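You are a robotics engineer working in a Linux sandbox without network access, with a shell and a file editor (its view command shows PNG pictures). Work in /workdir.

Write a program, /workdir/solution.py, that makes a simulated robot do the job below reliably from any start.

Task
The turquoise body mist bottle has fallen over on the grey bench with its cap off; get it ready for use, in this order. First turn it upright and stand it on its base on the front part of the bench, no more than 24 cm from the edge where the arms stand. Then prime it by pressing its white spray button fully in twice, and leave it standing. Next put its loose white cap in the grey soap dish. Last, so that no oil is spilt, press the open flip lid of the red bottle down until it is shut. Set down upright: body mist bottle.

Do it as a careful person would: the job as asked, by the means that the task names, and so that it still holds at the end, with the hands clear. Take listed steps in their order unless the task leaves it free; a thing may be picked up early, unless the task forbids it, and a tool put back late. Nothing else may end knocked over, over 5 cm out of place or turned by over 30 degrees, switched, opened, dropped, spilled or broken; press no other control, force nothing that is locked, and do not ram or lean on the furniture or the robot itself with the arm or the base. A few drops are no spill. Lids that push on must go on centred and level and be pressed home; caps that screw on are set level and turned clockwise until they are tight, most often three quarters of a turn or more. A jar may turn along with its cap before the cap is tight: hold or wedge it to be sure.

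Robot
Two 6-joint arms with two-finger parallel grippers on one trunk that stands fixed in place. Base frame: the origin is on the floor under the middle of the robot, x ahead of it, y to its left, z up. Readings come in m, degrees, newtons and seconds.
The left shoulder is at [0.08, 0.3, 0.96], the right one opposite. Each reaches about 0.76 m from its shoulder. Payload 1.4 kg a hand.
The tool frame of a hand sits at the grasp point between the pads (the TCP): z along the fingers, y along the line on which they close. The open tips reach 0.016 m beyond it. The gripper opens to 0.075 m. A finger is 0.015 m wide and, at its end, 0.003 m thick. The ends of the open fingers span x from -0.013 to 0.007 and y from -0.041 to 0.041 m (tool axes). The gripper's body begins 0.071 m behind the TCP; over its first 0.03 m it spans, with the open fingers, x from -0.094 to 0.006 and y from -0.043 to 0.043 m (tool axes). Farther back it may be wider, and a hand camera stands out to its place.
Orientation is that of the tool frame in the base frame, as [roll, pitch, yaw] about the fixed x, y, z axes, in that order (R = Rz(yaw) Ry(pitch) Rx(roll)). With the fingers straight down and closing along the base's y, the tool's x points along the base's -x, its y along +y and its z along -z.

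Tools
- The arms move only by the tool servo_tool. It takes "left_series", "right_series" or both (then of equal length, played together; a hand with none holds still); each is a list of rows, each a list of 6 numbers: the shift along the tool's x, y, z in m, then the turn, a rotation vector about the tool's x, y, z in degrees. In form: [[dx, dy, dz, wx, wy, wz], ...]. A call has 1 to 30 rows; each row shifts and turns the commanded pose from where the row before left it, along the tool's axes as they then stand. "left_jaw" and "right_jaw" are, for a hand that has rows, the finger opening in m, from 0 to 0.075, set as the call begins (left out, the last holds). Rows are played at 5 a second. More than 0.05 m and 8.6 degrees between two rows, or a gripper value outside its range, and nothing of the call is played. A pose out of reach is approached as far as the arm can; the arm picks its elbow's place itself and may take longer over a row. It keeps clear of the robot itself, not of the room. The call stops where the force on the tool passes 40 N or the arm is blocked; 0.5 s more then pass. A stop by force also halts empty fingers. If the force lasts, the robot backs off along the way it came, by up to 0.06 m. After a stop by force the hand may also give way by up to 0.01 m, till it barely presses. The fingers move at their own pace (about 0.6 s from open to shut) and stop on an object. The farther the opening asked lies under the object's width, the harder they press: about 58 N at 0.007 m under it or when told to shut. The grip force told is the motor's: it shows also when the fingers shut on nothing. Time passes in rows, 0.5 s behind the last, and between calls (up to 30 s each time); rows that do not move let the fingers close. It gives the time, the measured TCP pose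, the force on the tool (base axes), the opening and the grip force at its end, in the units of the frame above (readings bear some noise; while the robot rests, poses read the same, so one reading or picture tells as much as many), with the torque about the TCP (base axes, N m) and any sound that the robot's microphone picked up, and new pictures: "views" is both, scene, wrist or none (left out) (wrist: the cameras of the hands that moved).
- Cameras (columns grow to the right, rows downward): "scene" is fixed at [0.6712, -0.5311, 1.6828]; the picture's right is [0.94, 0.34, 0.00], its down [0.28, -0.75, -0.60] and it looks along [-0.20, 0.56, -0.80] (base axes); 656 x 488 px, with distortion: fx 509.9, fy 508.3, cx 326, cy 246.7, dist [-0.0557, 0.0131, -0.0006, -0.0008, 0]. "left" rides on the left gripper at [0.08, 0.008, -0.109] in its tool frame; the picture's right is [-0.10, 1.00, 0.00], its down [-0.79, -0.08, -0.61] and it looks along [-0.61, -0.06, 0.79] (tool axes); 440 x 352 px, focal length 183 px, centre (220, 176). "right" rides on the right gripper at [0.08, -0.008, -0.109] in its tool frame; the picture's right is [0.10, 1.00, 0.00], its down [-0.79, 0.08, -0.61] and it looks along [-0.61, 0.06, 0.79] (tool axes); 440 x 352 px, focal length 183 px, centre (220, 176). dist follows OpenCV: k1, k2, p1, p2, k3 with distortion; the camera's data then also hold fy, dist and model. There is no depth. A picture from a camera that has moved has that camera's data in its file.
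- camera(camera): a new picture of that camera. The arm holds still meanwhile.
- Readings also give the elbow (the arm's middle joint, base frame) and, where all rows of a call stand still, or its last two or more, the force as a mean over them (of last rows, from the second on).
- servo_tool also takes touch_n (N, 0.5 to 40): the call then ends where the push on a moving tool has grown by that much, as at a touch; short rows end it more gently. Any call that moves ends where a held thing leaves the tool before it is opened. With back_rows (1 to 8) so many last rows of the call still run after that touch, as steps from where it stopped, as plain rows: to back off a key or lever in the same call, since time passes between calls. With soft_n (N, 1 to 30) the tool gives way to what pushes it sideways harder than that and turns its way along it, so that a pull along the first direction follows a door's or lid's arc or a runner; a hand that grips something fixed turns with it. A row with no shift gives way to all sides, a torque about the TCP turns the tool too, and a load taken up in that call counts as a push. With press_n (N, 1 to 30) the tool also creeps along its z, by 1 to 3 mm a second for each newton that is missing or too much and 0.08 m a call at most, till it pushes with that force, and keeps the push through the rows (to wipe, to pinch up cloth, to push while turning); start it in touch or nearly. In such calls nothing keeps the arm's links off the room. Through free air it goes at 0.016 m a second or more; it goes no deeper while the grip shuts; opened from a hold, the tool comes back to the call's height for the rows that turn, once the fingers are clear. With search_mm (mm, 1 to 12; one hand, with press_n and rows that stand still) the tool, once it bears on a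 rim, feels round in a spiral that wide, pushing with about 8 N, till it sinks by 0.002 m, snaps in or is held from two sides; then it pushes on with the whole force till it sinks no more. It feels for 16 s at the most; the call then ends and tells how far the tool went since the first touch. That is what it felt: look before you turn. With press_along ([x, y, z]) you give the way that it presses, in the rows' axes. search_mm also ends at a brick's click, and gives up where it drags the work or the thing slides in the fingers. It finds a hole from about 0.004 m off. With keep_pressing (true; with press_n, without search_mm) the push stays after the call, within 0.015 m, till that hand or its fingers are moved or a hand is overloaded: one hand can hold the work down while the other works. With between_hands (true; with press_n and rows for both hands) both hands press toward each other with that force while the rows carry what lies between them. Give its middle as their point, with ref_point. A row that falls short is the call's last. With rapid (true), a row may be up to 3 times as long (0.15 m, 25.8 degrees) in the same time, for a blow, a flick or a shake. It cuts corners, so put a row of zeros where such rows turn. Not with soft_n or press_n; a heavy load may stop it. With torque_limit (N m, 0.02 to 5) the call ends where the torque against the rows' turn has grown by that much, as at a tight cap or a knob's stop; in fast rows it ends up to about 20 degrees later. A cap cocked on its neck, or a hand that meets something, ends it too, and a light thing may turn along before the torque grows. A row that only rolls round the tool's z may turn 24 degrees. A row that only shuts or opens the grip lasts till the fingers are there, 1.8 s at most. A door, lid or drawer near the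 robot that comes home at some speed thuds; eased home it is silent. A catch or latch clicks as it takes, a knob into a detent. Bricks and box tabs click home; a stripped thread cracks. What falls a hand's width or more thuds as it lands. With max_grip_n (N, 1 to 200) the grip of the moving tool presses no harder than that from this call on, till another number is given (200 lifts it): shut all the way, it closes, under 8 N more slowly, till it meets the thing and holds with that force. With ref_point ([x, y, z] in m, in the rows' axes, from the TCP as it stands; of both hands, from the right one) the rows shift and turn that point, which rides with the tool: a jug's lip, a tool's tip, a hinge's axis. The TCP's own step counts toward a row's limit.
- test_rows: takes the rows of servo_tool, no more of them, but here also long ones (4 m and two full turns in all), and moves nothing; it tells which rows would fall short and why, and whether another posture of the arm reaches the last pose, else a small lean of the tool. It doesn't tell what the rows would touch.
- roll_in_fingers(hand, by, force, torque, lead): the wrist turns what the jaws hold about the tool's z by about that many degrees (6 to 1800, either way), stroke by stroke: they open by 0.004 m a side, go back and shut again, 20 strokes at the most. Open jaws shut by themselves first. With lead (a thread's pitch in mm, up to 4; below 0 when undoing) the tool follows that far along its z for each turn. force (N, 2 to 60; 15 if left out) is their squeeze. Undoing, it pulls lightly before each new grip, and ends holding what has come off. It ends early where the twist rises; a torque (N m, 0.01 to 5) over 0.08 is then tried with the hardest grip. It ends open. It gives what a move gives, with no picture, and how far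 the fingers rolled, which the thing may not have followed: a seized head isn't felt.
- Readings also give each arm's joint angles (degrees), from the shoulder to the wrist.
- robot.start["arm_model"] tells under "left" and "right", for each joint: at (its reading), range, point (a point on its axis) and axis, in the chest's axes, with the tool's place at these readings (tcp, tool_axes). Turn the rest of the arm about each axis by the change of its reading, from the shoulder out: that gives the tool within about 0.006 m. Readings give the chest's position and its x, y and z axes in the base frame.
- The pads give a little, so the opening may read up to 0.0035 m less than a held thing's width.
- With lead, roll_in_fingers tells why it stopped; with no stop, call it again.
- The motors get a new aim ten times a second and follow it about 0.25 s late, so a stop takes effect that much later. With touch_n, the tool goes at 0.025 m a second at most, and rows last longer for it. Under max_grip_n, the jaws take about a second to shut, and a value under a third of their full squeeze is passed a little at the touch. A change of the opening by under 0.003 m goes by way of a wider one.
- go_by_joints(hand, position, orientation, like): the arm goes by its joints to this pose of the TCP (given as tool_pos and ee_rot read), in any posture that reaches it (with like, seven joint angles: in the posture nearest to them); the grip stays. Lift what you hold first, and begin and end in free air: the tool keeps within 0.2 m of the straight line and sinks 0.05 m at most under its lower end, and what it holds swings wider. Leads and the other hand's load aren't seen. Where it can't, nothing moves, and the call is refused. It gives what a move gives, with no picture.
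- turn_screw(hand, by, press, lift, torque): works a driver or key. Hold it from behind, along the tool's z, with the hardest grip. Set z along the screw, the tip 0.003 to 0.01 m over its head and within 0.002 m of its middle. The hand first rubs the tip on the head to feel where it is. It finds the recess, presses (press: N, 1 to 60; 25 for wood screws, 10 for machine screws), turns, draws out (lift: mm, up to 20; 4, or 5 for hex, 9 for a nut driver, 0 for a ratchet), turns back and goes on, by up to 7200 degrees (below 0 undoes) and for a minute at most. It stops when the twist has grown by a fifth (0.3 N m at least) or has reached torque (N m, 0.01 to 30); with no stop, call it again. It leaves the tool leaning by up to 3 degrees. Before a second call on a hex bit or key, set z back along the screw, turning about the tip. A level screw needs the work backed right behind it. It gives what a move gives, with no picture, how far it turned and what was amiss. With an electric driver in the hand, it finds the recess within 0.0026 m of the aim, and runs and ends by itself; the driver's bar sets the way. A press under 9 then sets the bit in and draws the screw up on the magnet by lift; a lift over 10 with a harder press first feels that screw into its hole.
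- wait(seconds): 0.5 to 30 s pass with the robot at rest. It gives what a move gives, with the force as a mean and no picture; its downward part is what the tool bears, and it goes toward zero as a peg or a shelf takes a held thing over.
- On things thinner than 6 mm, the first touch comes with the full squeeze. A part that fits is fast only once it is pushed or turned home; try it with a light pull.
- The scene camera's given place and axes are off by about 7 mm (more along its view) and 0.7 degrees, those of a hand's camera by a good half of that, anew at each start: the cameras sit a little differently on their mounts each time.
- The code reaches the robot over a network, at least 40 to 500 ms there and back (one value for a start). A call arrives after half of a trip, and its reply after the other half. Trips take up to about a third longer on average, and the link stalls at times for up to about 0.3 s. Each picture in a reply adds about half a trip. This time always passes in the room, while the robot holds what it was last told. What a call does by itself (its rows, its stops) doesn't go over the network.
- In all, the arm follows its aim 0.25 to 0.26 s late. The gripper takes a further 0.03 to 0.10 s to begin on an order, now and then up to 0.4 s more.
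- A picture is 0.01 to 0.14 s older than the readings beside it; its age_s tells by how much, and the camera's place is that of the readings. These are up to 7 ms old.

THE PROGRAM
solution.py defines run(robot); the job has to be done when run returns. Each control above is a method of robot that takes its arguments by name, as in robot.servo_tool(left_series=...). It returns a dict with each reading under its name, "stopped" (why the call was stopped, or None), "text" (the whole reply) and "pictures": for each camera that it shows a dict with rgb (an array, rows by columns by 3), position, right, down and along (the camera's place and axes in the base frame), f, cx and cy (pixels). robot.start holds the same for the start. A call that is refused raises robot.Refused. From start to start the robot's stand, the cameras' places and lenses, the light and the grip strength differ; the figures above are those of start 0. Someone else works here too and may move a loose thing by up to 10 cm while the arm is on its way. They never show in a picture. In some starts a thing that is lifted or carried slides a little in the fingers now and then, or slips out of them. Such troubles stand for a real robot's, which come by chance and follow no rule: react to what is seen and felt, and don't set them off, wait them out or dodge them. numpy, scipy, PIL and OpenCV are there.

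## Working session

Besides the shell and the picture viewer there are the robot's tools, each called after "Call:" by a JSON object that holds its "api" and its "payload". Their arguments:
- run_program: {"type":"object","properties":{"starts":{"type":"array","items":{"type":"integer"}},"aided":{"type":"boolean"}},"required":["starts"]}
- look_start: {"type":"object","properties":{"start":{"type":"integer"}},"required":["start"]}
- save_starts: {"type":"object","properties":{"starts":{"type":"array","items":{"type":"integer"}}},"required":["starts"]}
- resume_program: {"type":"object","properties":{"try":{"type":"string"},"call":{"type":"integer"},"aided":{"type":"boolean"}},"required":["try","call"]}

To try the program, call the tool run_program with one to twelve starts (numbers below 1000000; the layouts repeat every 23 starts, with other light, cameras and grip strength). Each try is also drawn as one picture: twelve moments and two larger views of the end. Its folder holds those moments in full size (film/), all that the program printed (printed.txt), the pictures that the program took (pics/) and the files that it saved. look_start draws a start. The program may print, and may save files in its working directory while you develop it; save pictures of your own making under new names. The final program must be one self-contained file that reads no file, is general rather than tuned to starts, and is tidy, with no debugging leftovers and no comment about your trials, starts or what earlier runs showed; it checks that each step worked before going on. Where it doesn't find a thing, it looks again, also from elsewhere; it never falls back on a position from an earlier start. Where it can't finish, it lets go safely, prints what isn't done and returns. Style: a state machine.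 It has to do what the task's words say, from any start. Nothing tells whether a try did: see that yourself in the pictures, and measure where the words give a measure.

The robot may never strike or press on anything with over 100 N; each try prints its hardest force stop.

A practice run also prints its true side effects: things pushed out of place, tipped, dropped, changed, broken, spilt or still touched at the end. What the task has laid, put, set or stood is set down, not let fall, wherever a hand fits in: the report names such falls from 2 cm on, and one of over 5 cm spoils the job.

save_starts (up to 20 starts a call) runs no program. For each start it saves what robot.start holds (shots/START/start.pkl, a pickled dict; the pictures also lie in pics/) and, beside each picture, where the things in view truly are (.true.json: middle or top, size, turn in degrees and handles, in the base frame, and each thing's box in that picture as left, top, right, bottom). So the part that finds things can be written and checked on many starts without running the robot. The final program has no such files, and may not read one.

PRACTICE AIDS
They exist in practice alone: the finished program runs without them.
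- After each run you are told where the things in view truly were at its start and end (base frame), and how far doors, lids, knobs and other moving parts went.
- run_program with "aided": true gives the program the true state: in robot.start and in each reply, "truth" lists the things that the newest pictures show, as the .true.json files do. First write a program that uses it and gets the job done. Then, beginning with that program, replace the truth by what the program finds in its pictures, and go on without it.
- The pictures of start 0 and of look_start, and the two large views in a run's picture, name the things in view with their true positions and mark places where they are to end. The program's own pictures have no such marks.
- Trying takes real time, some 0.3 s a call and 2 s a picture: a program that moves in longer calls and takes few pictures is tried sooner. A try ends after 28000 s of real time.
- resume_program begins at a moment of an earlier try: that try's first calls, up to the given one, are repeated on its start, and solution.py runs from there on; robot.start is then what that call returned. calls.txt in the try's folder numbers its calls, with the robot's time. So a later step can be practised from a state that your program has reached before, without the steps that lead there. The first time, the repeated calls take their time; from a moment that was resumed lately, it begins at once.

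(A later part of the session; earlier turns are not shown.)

Call:
{"api": "run_program", "payload": {"starts": [125224,126076,126928,127780,128632,129484,130336,131188,132040,132892,133744,134596], "aided": false}}

```text
start 125224: the program ran to its end; ended at 281 s after 122 calls; force stops 0; side effects: none; picture: runs/047_start125224/film.png
truly, at the start (base frame, m): body mist bottle middle [0.549, 0.18, 0.872], turned -90.0 degrees; bench front top [0.598, -0.05, 0.85], turned -180.0 degrees; body mist spray button middle [0.456, 0.18, 0.872], slid to -0.0 (shut 0.0, open 0.005); spray cap middle [0.57, -0.16, 0.874], turned -180.0 degrees; soap dish middle [0.67, -0.25, 0.862], turned -180.0 degrees; hair oil flip lid middle [0.67, -0.047, 1.031], turned to 60.0 degrees (shut 0.0, open 150.0); soap sliver middle [0.67, -0.25, 0.863], turned -174.0 degrees; hair oil bottle middle [0.67, -0.06, 0.932], turned 0.0 degrees; top bench drawer middle [0.727, 0.452, 0.729], slid to -0.0 (shut 0.0, open 0.475); rolled towel middle [0.619, -0.385, 0.513], turned -87.0 degrees
truly, at the end (base frame, m): body mist bottle middle [0.538, 0.277, 0.931], turned 12.0 degrees; bench front top [0.598, -0.05, 0.85], turned -180.0 degrees; body mist spray button middle [0.538, 0.277, 1.024], slid to -0.0 (shut 0.0, open 0.005); spray cap middle [0.675, -0.248, 0.89], turned 170.0 degrees; soap dish middle [0.67, -0.25, 0.862], turned -180.0 degrees; hair oil flip lid middle [0.67, -0.06, 1.02], turned to -0.0 degrees (shut 0.0, open 150.0); soap sliver middle [0.674, -0.25, 0.863], turned -174.0 degrees; hair oil bottle middle [0.67, -0.06, 0.932], turned 0.0 degrees
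truly, parts that move: body mist spray button slides from 0 (shut) to 5 (open) mm: -0 at the start, -0 to 5 on the way, -0 at the end; hair oil flip lid turns from 0 (shut) to 150 (open) degrees: 60 at the start, -0 to 60 on the way, -0 at the end; top bench drawer slides from 0 (shut) to 475 (open) mm: -0 at the start, -0 to -0 on the way, -0 at the end; second bench drawer slides from 0 (shut) to 475 (open) mm: 0 at the start, 0 to 0 on the way, 0 at the end; conditioner pump slides from 0 (shut) to 14 (open) mm: -0 at the start, -0 to -0 on the way, -0 at the end; left bench cupboard door turns from 0 (shut) to 108 (open) degrees: 0 at the start, 0 to 0 on the way, 0 at the end
The job is done.

start 126076: the program ran to its end; ended at 240 s after 113 calls; force stops 0; side effects: none; picture: runs/047_start126076/film.png
truly, at the start (base frame, m): body mist bottle middle [0.599, 0.23, 0.872], turned -90.0 degrees; bench front top [0.648, 0.0, 0.85], turned -180.0 degrees; body mist spray button middle [0.506, 0.23, 0.872], slid to -0.0 (shut 0.0, open 0.005); spray cap middle [0.62, -0.11, 0.874], turned -180.0 degrees; soap dish middle [0.72, -0.2, 0.862], turned -180.0 degrees; hair oil flip lid middle [0.72, 0.003, 1.031], turned to 60.0 degrees (shut 0.0, open 150.0); soap sliver middle [0.72, -0.2, 0.863], turned -174.0 degrees; hair oil bottle middle [0.72, -0.01, 0.932], turned 0.0 degrees
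truly, at the end (base frame, m): body mist bottle middle [0.591, 0.324, 0.931], turned 151.0 degrees; bench front top [0.648, 0.0, 0.85], turned -180.0 degrees; body mist spray button middle [0.591, 0.324, 1.024], slid to -0.0 (shut 0.0, open 0.005); spray cap middle [0.723, -0.197, 0.89], turned 179.0 degrees; soap dish middle [0.72, -0.2, 0.862], turned -180.0 degrees; hair oil flip lid middle [0.72, -0.01, 1.02], turned to -0.0 degrees (shut 0.0, open 150.0); soap sliver middle [0.722, -0.199, 0.863], turned -174.0 degrees
truly, parts that move: body mist spray button slides from 0 (shut) to 5 (open) mm: -0 at the start, -0 to 5 on the way, -0 at the end; hair oil flip lid turns from 0 (shut) to 150 (open) degrees: 60 at the start, -0 to 60 on the way, -0 at the end; top bench drawer slides from 0 (shut) to 475 (open) mm: -0 at the start, -0 to -0 on the way, -0 at the end; second bench drawer slides from 0 (shut) to 475 (open) mm: 0 at the start, 0 to 0 on the way, 0 at the end; conditioner pump slides from 0 (shut) to 14 (open) mm: -0 at the start, -0 to -0 on the way, -0 at the end
The job is done.

start 126928: the program ran to its end; ended at 246 s after 104 calls; force stops 0; side effects: none; picture: runs/047_start126928/film.png
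truly, at the start (base frame, m): body mist bottle middle [0.549, 0.23, 0.872], turned -90.0 degrees; bench front top [0.598, 0.0, 0.85], turned -180.0 degrees; body mist spray button middle [0.456, 0.23, 0.872], slid to -0.0 (shut 0.0, open 0.005); spray cap middle [0.57, -0.11, 0.874], turned -180.0 degrees; soap dish middle [0.67, -0.2, 0.862], turned -180.0 degrees; hair oil flip lid middle [0.67, 0.003, 1.031], turned to 60.0 degrees (shut 0.0, open 150.0); soap sliver middle [0.67, -0.2, 0.863], turned -174.0 degrees; hair oil bottle middle [0.67, -0.01, 0.932], turned 0.0 degrees; top bench drawer middle [0.727, 0.502, 0.729], slid to -0.0 (shut 0.0, open 0.475)
truly, at the end (base frame, m): body mist bottle middle [0.542, 0.273, 0.931], turned 11.0 degrees; bench front top [0.598, 0.0, 0.85], turned -180.0 degrees; body mist spray button middle [0.542, 0.273, 1.024], slid to -0.0 (shut 0.0, open 0.005); spray cap middle [0.674, -0.202, 0.89], turned 180.0 degrees; soap dish middle [0.67, -0.2, 0.862], turned 180.0 degrees; hair oil flip lid middle [0.67, -0.01, 1.02], turned to -0.0 degrees (shut 0.0, open 150.0); soap sliver middle [0.674, -0.199, 0.863], turned -174.0 degrees
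truly, parts that move: body mist spray button slides from 0 (shut) to 5 (open) mm: -0 at the start, -0 to 5 on the way, -0 at the end; hair oil flip lid turns from 0 (shut) to 150 (open) degrees: 60 at the start, -0 to 60 on the way, -0 at the end; top bench drawer slides from 0 (shut) to 475 (open) mm: -0 at the start, -0 to -0 on the way, -0 at the end; second bench drawer slides from 0 (shut) to 475 (open) mm: 0 at the start, 0 to 0 on the way, 0 at the end; conditioner pump slides from 0 (shut) to 14 (open) mm: -0 at the start, -0 to -0 on the way, -0 at the end
The job is done.

start 127780: the program ran to its end; ended at 259 s after 123 calls; force stops 0; side effects: none; picture: runs/047_start127780/film.png
truly, at the start (base frame, m): body mist bottle middle [0.549, 0.18, 0.872], turned -90.0 degrees; bench front top [0.598, -0.05, 0.85], turned -180.0 degrees; body mist spray button middle [0.456, 0.18, 0.872], slid to -0.0 (shut 0.0, open 0.005); spray cap middle [0.57, -0.16, 0.874], turned -180.0 degrees; soap dish middle [0.67, -0.25, 0.862], turned -180.0 degrees; hair oil flip lid middle [0.67, -0.047, 1.031], turned to 60.0 degrees (shut 0.0, open 150.0); soap sliver middle [0.67, -0.25, 0.863], turned -174.0 degrees; hair oil bottle middle [0.67, -0.06, 0.932], turned 0.0 degrees; top bench drawer middle [0.727, 0.452, 0.729], slid to -0.0 (shut 0.0, open 0.475); rolled towel middle [0.619, -0.385, 0.513], turned -87.0 degrees
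truly, at the end (base frame, m): body mist bottle middle [0.538, 0.331, 0.931], turned 42.0 degrees; bench front top [0.598, -0.05, 0.85], turned -180.0 degrees; body mist spray button middle [0.538, 0.331, 1.024], slid to -0.0 (shut 0.0, open 0.005); spray cap middle [0.671, -0.254, 0.89], turned 170.0 degrees; soap dish middle [0.67, -0.25, 0.862], turned 180.0 degrees; hair oil flip lid middle [0.67, -0.06, 1.02], turned to -0.0 degrees (shut 0.0, open 150.0); soap sliver middle [0.671, -0.25, 0.863], turned -174.0 degrees; hair oil bottle middle [0.67, -0.06, 0.932], turned 0.0 degrees
truly, parts that move: body mist spray button slides from 0 (shut) to 5 (open) mm: -0 at the start, -0 to 5 on the way, -0 at the end; hair oil flip lid turns from 0 (shut) to 150 (open) degrees: 60 at the start, -0 to 60 on the way, -0 at the end; top bench drawer slides from 0 (shut) to 475 (open) mm: -0 at the start, -0 to -0 on the way, -0 at the end; second bench drawer slides from 0 (shut) to 475 (open) mm: 0 at the start, 0 to 0 on the way, 0 at the end; conditioner pump slides from 0 (shut) to 14 (open) mm: -0 at the start, -0 to -0 on the way, -0 at the end; left bench cupboard door turns from 0 (shut) to 108 (open) degrees: 0 at the start, 0 to 0 on the way, 0 at the end
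place_mist: stopped in row 7 (left hand): the held thing left the tool; the commanded pose is now the measured one
The job is done.

start 128632: the program ran to its end; ended at 245 s after 112 calls; force stops 0; side effects: none; picture: runs/047_start128632/film.png
truly, at the start (base frame, m): body mist bottle middle [0.599, 0.23, 0.872], turned -90.0 degrees; bench front top [0.648, 0.0, 0.85], turned -180.0 degrees; body mist spray button middle [0.506, 0.23, 0.872], slid to -0.0 (shut 0.0, open 0.005); spray cap middle [0.62, -0.11, 0.874], turned -180.0 degrees; soap dish middle [0.72, -0.2, 0.862], turned -180.0 degrees; hair oil flip lid middle [0.72, 0.003, 1.031], turned to 60.0 degrees (shut 0.0, open 150.0); soap sliver middle [0.72, -0.2, 0.863], turned -174.0 degrees; hair oil bottle middle [0.72, -0.01, 0.932], turned 0.0 degrees
truly, at the end (base frame, m): body mist bottle middle [0.59, 0.339, 0.931], turned 20.0 degrees; bench front top [0.648, 0.0, 0.85], turned -180.0 degrees; body mist spray button middle [0.59, 0.339, 1.024], slid to -0.0 (shut 0.0, open 0.005); spray cap middle [0.722, -0.205, 0.89], turned 169.0 degrees; soap dish middle [0.72, -0.2, 0.862], turned 180.0 degrees; hair oil flip lid middle [0.72, -0.01, 1.02], turned to -0.0 degrees (shut 0.0, open 150.0); soap sliver middle [0.723, -0.2, 0.863], turned -174.0 degrees
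truly, parts that move: body mist spray button slides from 0 (shut) to 5 (open) mm: -0 at the start, -0 to 5 on the way, -0 at the end; hair oil flip lid turns from 0 (shut) to 150 (open) degrees: 60 at the start, -0 to 60 on the way, -0 at the end; top bench drawer slides from 0 (shut) to 475 (open) mm: -0 at the start, -0 to -0 on the way, -0 at the end; second bench drawer slides from 0 (shut) to 475 (open) mm: 0 at the start, 0 to 0 on the way, 0 at the end; conditioner pump slides from 0 (shut) to 14 (open) mm: -0 at the start, -0 to -0 on the way, -0 at the end; left bench cupboard door turns from 0 (shut) to 108 (open) degrees: 0 at the start, 0 to 0 on the way, 0 at the end
The job is done.

start 129484: the program ran to its end; ended at 251 s after 108 calls; force stops 0; side effects: none; picture: runs/047_start129484/film.png
truly, at the start (base frame, m): body mist bottle middle [0.549, 0.23, 0.872], turned -90.0 degrees; bench front top [0.598, 0.0, 0.85], turned -180.0 degrees; body mist spray button middle [0.456, 0.23, 0.872], slid to -0.0 (shut 0.0, open 0.005); spray cap middle [0.57, -0.11, 0.874], turned -180.0 degrees; soap dish middle [0.67, -0.2, 0.862], turned -180.0 degrees; hair oil flip lid middle [0.67, 0.003, 1.031], turned to 60.0 degrees (shut 0.0, open 150.0); soap sliver middle [0.67, -0.2, 0.863], turned -174.0 degrees; hair oil bottle middle [0.67, -0.01, 0.932], turned 0.0 degrees; top bench drawer middle [0.727, 0.502, 0.729], slid to -0.0 (shut 0.0, open 0.475)
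truly, at the end (base frame, m): body mist bottle middle [0.54, 0.324, 0.931], turned 148.0 degrees; bench front top [0.598, 0.0, 0.85], turned -180.0 degrees; body mist spray button middle [0.54, 0.324, 1.024], slid to -0.0 (shut 0.0, open 0.005); spray cap middle [0.671, -0.207, 0.89], turned 171.0 degrees; soap dish middle [0.67, -0.2, 0.862], turned 180.0 degrees; hair oil flip lid middle [0.67, -0.01, 1.02], turned to -0.0 degrees (shut 0.0, open 150.0); soap sliver middle [0.672, -0.2, 0.863], turned -174.0 degrees
truly, parts that move: body mist spray button slides from 0 (shut) to 5 (open) mm: -0 at the start, -0 to 5 on the way, -0 at the end; hair oil flip lid turns from 0 (shut) to 150 (open) degrees: 60 at the start, -0 to 60 on the way, -0 at the end; top bench drawer slides from 0 (shut) to 475 (open) mm: -0 at the start, -0 to -0 on the way, -0 at the end; second bench drawer slides from 0 (shut) to 475 (open) mm: 0 at the start, 0 to 0 on the way, 0 at the end; conditioner pump slides from 0 (shut) to 14 (open) mm: -0 at the start, -0 to -0 on the way, -0 at the end; left bench cupboard door turns from 0 (shut) to 108 (open) degrees: 0 at the start, 0 to 0 on the way, 0 at the end
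The job is done.

start 130336: the program ran to its end; ended at 234 s after 109 calls; force stops 0; side effects: none; picture: runs/047_start130336/film.png
truly, at the start (base frame, m): body mist bottle middle [0.549, 0.18, 0.872], turned -90.0 degrees; bench front top [0.598, -0.05, 0.85], turned -180.0 degrees; body mist spray button middle [0.456, 0.18, 0.872], slid to -0.0 (shut 0.0, open 0.005); spray cap middle [0.57, -0.16, 0.874], turned -180.0 degrees; soap dish middle [0.67, -0.25, 0.862], turned -180.0 degrees; hair oil flip lid middle [0.67, -0.047, 1.031], turned to 60.0 degrees (shut 0.0, open 150.0); soap sliver middle [0.67, -0.25, 0.863], turned -174.0 degrees; hair oil bottle middle [0.67, -0.06, 0.932], turned 0.0 degrees; top bench drawer middle [0.727, 0.452, 0.729], slid to -0.0 (shut 0.0, open 0.475); rolled towel middle [0.619, -0.385, 0.513], turned -87.0 degrees
truly, at the end (base frame, m): body mist bottle middle [0.534, 0.331, 0.931], turned -140.0 degrees; bench front top [0.598, -0.05, 0.85], turned -180.0 degrees; body mist spray button middle [0.534, 0.331, 1.024], slid to -0.0 (shut 0.0, open 0.005); spray cap middle [0.677, -0.25, 0.89], turned 170.0 degrees; soap dish middle [0.67, -0.25, 0.862], turned 180.0 degrees; hair oil flip lid middle [0.67, -0.06, 1.02], turned to -0.0 degrees (shut 0.0, open 150.0); soap sliver middle [0.675, -0.25, 0.863], turned -174.0 degrees; hair oil bottle middle [0.67, -0.06, 0.932], turned 0.0 degrees
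truly, parts that move: body mist spray button slides from 0 (shut) to 5 (open) mm: -0 at the start, -0 to 5 on the way, -0 at the end; hair oil flip lid turns from 0 (shut) to 150 (open) degrees: 60 at the start, -0 to 60 on the way, -0 at the end; top bench drawer slides from 0 (shut) to 475 (open) mm: -0 at the start, -0 to -0 on the way, -0 at the end; second bench drawer slides from 0 (shut) to 475 (open) mm: 0 at the start, 0 to 0 on the way, 0 at the end; conditioner pump slides from 0 (shut) to 14 (open) mm: -0 at the start, -0 to -0 on the way, -0 at the end; left bench cupboard door turns from 0 (shut) to 108 (open) degrees: 0 at the start, 0 to 0 on the way, 0 at the end
The job is done.

start 131188: the program ran to its end; ended at 324 s after 124 calls; force stops 0; side effects: none; picture: runs/047_start131188/film.png
truly, at the start (base frame, m): body mist bottle middle [0.599, 0.23, 0.872], turned -90.0 degrees; bench front top [0.648, 0.0, 0.85], turned -180.0 degrees; body mist spray button middle [0.506, 0.23, 0.872], slid to -0.0 (shut 0.0, open 0.005); spray cap middle [0.62, -0.11, 0.874], turned -180.0 degrees; soap dish middle [0.72, -0.2, 0.862], turned -180.0 degrees; hair oil flip lid middle [0.72, 0.003, 1.031], turned to 60.0 degrees (shut 0.0, open 150.0); soap sliver middle [0.72, -0.2, 0.863], turned -174.0 degrees; hair oil bottle middle [0.72, -0.01, 0.932], turned 0.0 degrees
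truly, at the end (base frame, m): body mist bottle middle [0.592, 0.266, 0.931], turned -88.0 degrees; bench front top [0.648, 0.0, 0.85], turned -180.0 degrees; body mist spray button middle [0.592, 0.266, 1.024], slid to -0.0 (shut 0.0, open 0.005); spray cap middle [0.725, -0.201, 0.89], turned 170.0 degrees; soap dish middle [0.72, -0.2, 0.862], turned 180.0 degrees; hair oil flip lid middle [0.72, -0.01, 1.02], turned to -0.0 degrees (shut 0.0, open 150.0); soap sliver middle [0.726, -0.199, 0.863], turned -174.0 degrees
truly, parts that move: body mist spray button slides from 0 (shut) to 5 (open) mm: -0 at the start, -0 to 5 on the way, -0 at the end; hair oil flip lid turns from 0 (shut) to 150 (open) degrees: 60 at the start, -0 to 60 on the way, -0 at the end; top bench drawer slides from 0 (shut) to 475 (open) mm: -0 at the start, -0 to -0 on the way, -0 at the end; second bench drawer slides from 0 (shut) to 475 (open) mm: 0 at the start, 0 to 0 on the way, 0 at the end; conditioner pump slides from 0 (shut) to 14 (open) mm: -0 at the start, -0 to -0 on the way, -0 at the end; left bench cupboard door turns from 0 (shut) to 108 (open) degrees: 0 at the start, 0 to 0 on the way, 0 at the end
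place_mist: stopped in row 7 (left hand): the held thing left the tool; the commanded pose is now the measured one
The job is done.

start 132040: the program ran to its end; ended at 252 s after 103 calls; force stops 0; side effects: none; picture: runs/047_start132040/film.png
truly, at the start (base frame, m): body mist bottle middle [0.549, 0.23, 0.872], turned -90.0 degrees; bench front top [0.598, 0.0, 0.85], turned -180.0 degrees; body mist spray button middle [0.456, 0.23, 0.872], slid to -0.0 (shut 0.0, open 0.005); spray cap middle [0.57, -0.11, 0.874], turned -180.0 degrees; soap dish middle [0.67, -0.2, 0.862], turned -180.0 degrees; hair oil flip lid middle [0.67, 0.003, 1.031], turned to 60.0 degrees (shut 0.0, open 150.0); soap sliver middle [0.67, -0.2, 0.863], turned -174.0 degrees; hair oil bottle middle [0.67, -0.01, 0.932], turned 0.0 degrees; top bench drawer middle [0.727, 0.502, 0.729], slid to -0.0 (shut 0.0, open 0.475)
truly, at the end (base frame, m): body mist bottle middle [0.543, 0.327, 0.931], turned 151.0 degrees; bench front top [0.598, 0.0, 0.85], turned -180.0 degrees; body mist spray button middle [0.543, 0.327, 1.024], slid to -0.0 (shut 0.0, open 0.005); spray cap middle [0.674, -0.196, 0.89], turned 159.0 degrees; soap dish middle [0.67, -0.2, 0.862], turned -180.0 degrees; hair oil flip lid middle [0.67, -0.01, 1.02], turned to -0.0 degrees (shut 0.0, open 150.0); soap sliver middle [0.673, -0.199, 0.863], turned -174.0 degrees
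truly, parts that move: body mist spray button slides from 0 (shut) to 5 (open) mm: -0 at the start, -0 to 5 on the way, -0 at the end; hair oil flip lid turns from 0 (shut) to 150 (open) degrees: 60 at the start, -0 to 60 on the way, -0 at the end; top bench drawer slides from 0 (shut) to 475 (open) mm: -0 at the start, -0 to -0 on the way, -0 at the end; second bench drawer slides from 0 (shut) to 475 (open) mm: 0 at the start, 0 to 0 on the way, 0 at the end; conditioner pump slides from 0 (shut) to 14 (open) mm: -0 at the start, -0 to -0 on the way, -0 at the end; left bench cupboard door turns from 0 (shut) to 108 (open) degrees: 0 at the start, 0 to 0 on the way, 0 at the end
The job is done.

start 132892: the program ran to its end; ended at 237 s after 107 calls; force stops 0; side effects: none; picture: runs/047_start132892/film.png
truly, at the start (base frame, m): body mist bottle middle [0.549, 0.23, 0.872], turned -90.0 degrees; bench front top [0.598, 0.0, 0.85], turned -180.0 degrees; body mist spray button middle [0.456, 0.23, 0.872], slid to -0.0 (shut 0.0, open 0.005); spray cap middle [0.57, -0.11, 0.874], turned -180.0 degrees; soap dish middle [0.67, -0.2, 0.862], turned -180.0 degrees; hair oil flip lid middle [0.67, 0.003, 1.031], turned to 60.0 degrees (shut 0.0, open 150.0); soap sliver middle [0.67, -0.2, 0.863], turned -174.0 degrees; hair oil bottle middle [0.67, -0.01, 0.932], turned 0.0 degrees; top bench drawer middle [0.727, 0.502, 0.729], slid to -0.0 (shut 0.0, open 0.475)
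truly, at the end (base frame, m): body mist bottle middle [0.54, 0.333, 0.931], turned 115.0 degrees; bench front top [0.598, 0.0, 0.85], turned -180.0 degrees; body mist spray button middle [0.54, 0.333, 1.024], slid to -0.0 (shut 0.0, open 0.005); spray cap middle [0.678, -0.195, 0.89], turned -180.0 degrees; soap dish middle [0.67, -0.2, 0.862], turned 180.0 degrees; hair oil flip lid middle [0.67, -0.01, 1.02], turned to -0.0 degrees (shut 0.0, open 150.0); soap sliver middle [0.679, -0.198, 0.863], turned -174.0 degrees
truly, parts that move: body mist spray button slides from 0 (shut) to 5 (open) mm: -0 at the start, -0 to 5 on the way, -0 at the end; hair oil flip lid turns from 0 (shut) to 150 (open) degrees: 60 at the start, -0 to 60 on the way, -0 at the end; top bench drawer slides from 0 (shut) to 475 (open) mm: -0 at the start, -0 to -0 on the way, -0 at the end; second bench drawer slides from 0 (shut) to 475 (open) mm: 0 at the start, 0 to 0 on the way, 0 at the end; conditioner pump slides from 0 (shut) to 14 (open) mm: -0 at the start, -0 to -0 on the way, -0 at the end; left bench cupboard door turns from 0 (shut) to 108 (open) degrees: 0 at the start, 0 to 0 on the way, 0 at the end
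The job is done.

start 133744: the program ran to its end; ended at 256 s after 105 calls; force stops 0; side effects: none; picture: runs/047_start133744/film.png
truly, at the start (base frame, m): body mist bottle middle [0.549, 0.23, 0.872], turned -90.0 degrees; bench front top [0.598, 0.0, 0.85], turned -180.0 degrees; body mist spray button middle [0.456, 0.23, 0.872], slid to -0.0 (shut 0.0, open 0.005); spray cap middle [0.57, -0.11, 0.874], turned -180.0 degrees; soap dish middle [0.67, -0.2, 0.862], turned -180.0 degrees; hair oil flip lid middle [0.67, 0.003, 1.031], turned to 60.0 degrees (shut 0.0, open 150.0); soap sliver middle [0.67, -0.2, 0.863], turned -174.0 degrees; hair oil bottle middle [0.67, -0.01, 0.932], turned 0.0 degrees; top bench drawer middle [0.727, 0.502, 0.729], slid to -0.0 (shut 0.0, open 0.475)
truly, at the end (base frame, m): body mist bottle middle [0.539, 0.327, 0.931], turned 39.0 degrees; bench front top [0.598, 0.0, 0.85], turned -180.0 degrees; body mist spray button middle [0.539, 0.327, 1.024], slid to -0.0 (shut 0.0, open 0.005); spray cap middle [0.677, -0.199, 0.89], turned 178.0 degrees; soap dish middle [0.67, -0.2, 0.862], turned 180.0 degrees; hair oil flip lid middle [0.67, -0.01, 1.02], turned to -0.0 degrees (shut 0.0, open 150.0); soap sliver middle [0.674, -0.199, 0.863], turned -174.0 degrees
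truly, parts that move: body mist spray button slides from 0 (shut) to 5 (open) mm: -0 at the start, -0 to 5 on the way, -0 at the end; hair oil flip lid turns from 0 (shut) to 150 (open) degrees: 60 at the start, -0 to 60 on the way, -0 at the end; top bench drawer slides from 0 (shut) to 475 (open) mm: -0 at the start, -0 to -0 on the way, -0 at the end; second bench drawer slides from 0 (shut) to 475 (open) mm: 0 at the start, 0 to 0 on the way, 0 at the end; conditioner pump slides from 0 (shut) to 14 (open) mm: -0 at the start, -0 to -0 on the way, -0 at the end
The job is done.

start 134596: the program ran to its end; ended at 219 s after 105 calls; force stops 0; side effects: none; picture: runs/047_start134596/film.png
truly, at the start (base frame, m): body mist bottle middle [0.549, 0.18, 0.872], turned -90.0 degrees; bench front top [0.598, -0.05, 0.85], turned -180.0 degrees; body mist spray button middle [0.456, 0.18, 0.872], slid to -0.0 (shut 0.0, open 0.005); spray cap middle [0.57, -0.16, 0.874], turned -180.0 degrees; soap dish middle [0.67, -0.25, 0.862], turned -180.0 degrees; hair oil flip lid middle [0.67, -0.047, 1.031], turned to 60.0 degrees (shut 0.0, open 150.0); soap sliver middle [0.67, -0.25, 0.863], turned -174.0 degrees; hair oil bottle middle [0.67, -0.06, 0.932], turned 0.0 degrees; top bench drawer middle [0.727, 0.452, 0.729], slid to -0.0 (shut 0.0, open 0.475); rolled towel middle [0.619, -0.385, 0.513], turned -87.0 degrees
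truly, at the end (base frame, m): body mist bottle middle [0.542, 0.277, 0.931], turned 11.0 degrees; bench front top [0.598, -0.05, 0.85], turned -180.0 degrees; body mist spray button middle [0.542, 0.277, 1.024], slid to -0.0 (shut 0.0, open 0.005); spray cap middle [0.673, -0.247, 0.89], turned -179.0 degrees; soap dish middle [0.67, -0.25, 0.862], turned 180.0 degrees; hair oil flip lid middle [0.67, -0.06, 1.02], turned to -0.0 degrees (shut 0.0, open 150.0); soap sliver middle [0.673, -0.25, 0.863], turned -174.0 degrees; hair oil bottle middle [0.67, -0.06, 0.932], turned 0.0 degrees
truly, parts that move: body mist spray button slides from 0 (shut) to 5 (open) mm: -0 at the start, -0 to 5 on the way, -0 at the end; hair oil flip lid turns from 0 (shut) to 150 (open) degrees: 60 at the start, -0 to 60 on the way, -0 at the end; top bench drawer slides from 0 (shut) to 475 (open) mm: -0 at the start, -0 to -0 on the way, -0 at the end; second bench drawer slides from 0 (shut) to 475 (open) mm: 0 at the start, 0 to 0 on the way, 0 at the end; conditioner pump slides from 0 (shut) to 14 (open) mm: -0 at the start, -0 to -0 on the way, -0 at the end
The job is done.
```

View /workdir/runs/047_start127780/film.png

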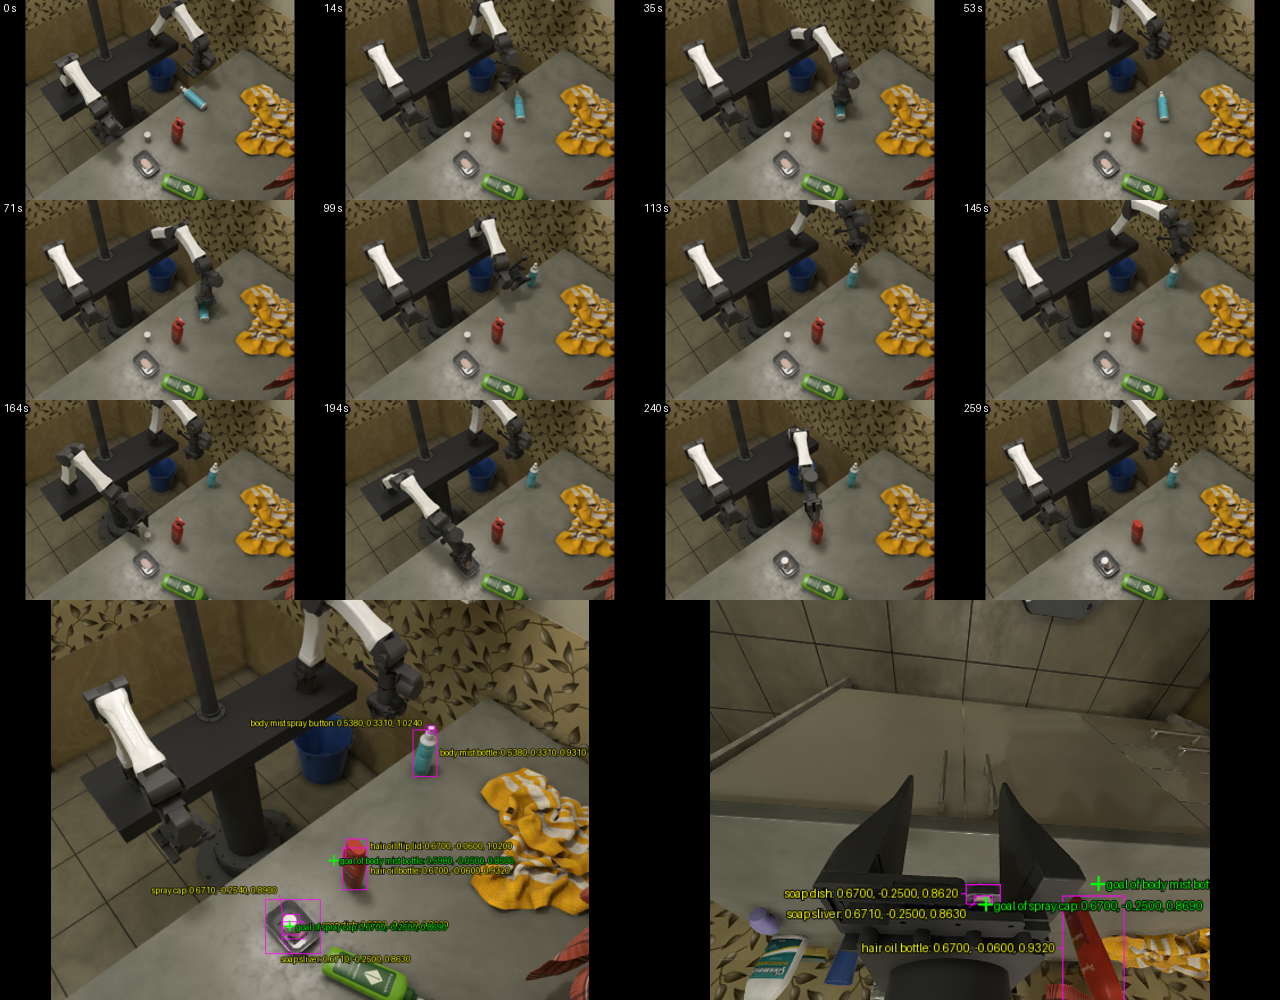

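View /workdir/runs/047_start131188/film.png

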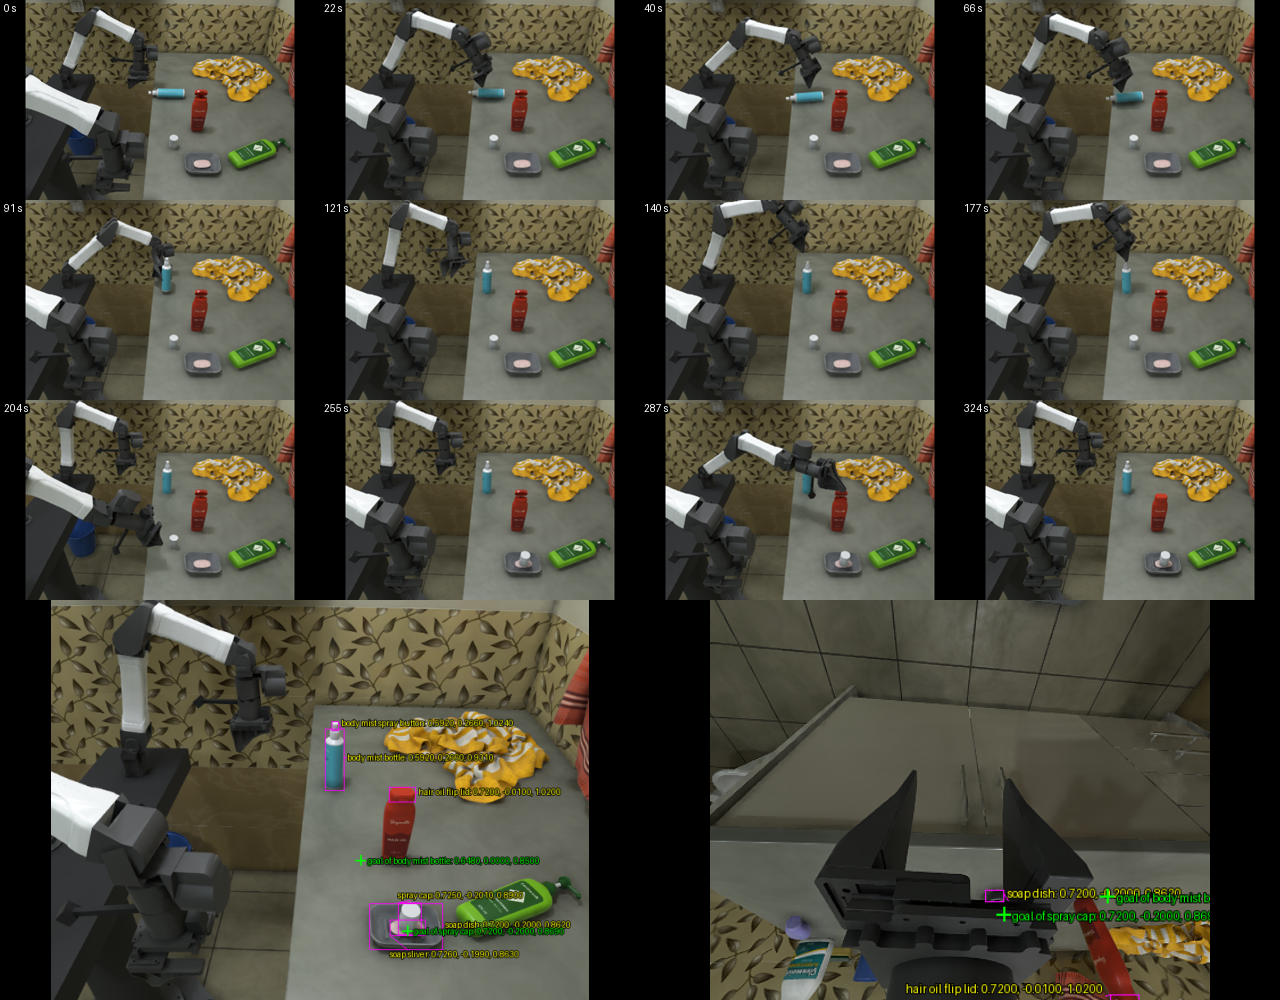

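```bash
cd /workdir && md5sum solution.py final_b.py && grep -nE "open\(|pickle|truth|import " solution.py; grep -niE "#.*(start [0-9]|trial|run [0-9]|debug)" solution.py; awk 'length>100' solution.py | wc -l; grep -n "print(" solution.py; ls runs/047_start125224/pics/*.png | xargs -n1 basename | tr '\n' ' '
```

```text
cd1871afa39a22d5723cddac8663f3e6  solution.py
cd1871afa39a22d5723cddac8663f3e6  final_b.py
8:from collections import Counter, namedtuple
9:from copy import copy
10:from itertools import product, takewhile
12:import cv2
13:import numpy as np
14:from scipy.spatial.transform import Rotation
0
1674:            print("The cap was let go in the soap dish, but no camera makes it out there.")
1865:            print(f"{state.__name__}: {trouble}")
1868:    print("Not done: " + "; ".join(undone) + "." if undone else "The job is done.")
000_left.png 000_right.png 000_scene.png 006_scene.png 009_left.png 013_left.png 023_left.png 033_left.png 040_scene.png 043_left.png 047_left.png 049_left.png 052_left.png 065_left.png 080_scene.png 082_left.png 086_right.png 089_right.png 095_right.png 112_scene.png 114_left.png 119_left.png 122_left.png 126_left.png 133_left.png 135_left.png 137_left.png 139_left.png 146_left.png 150_scene.png 152_left.png 
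```

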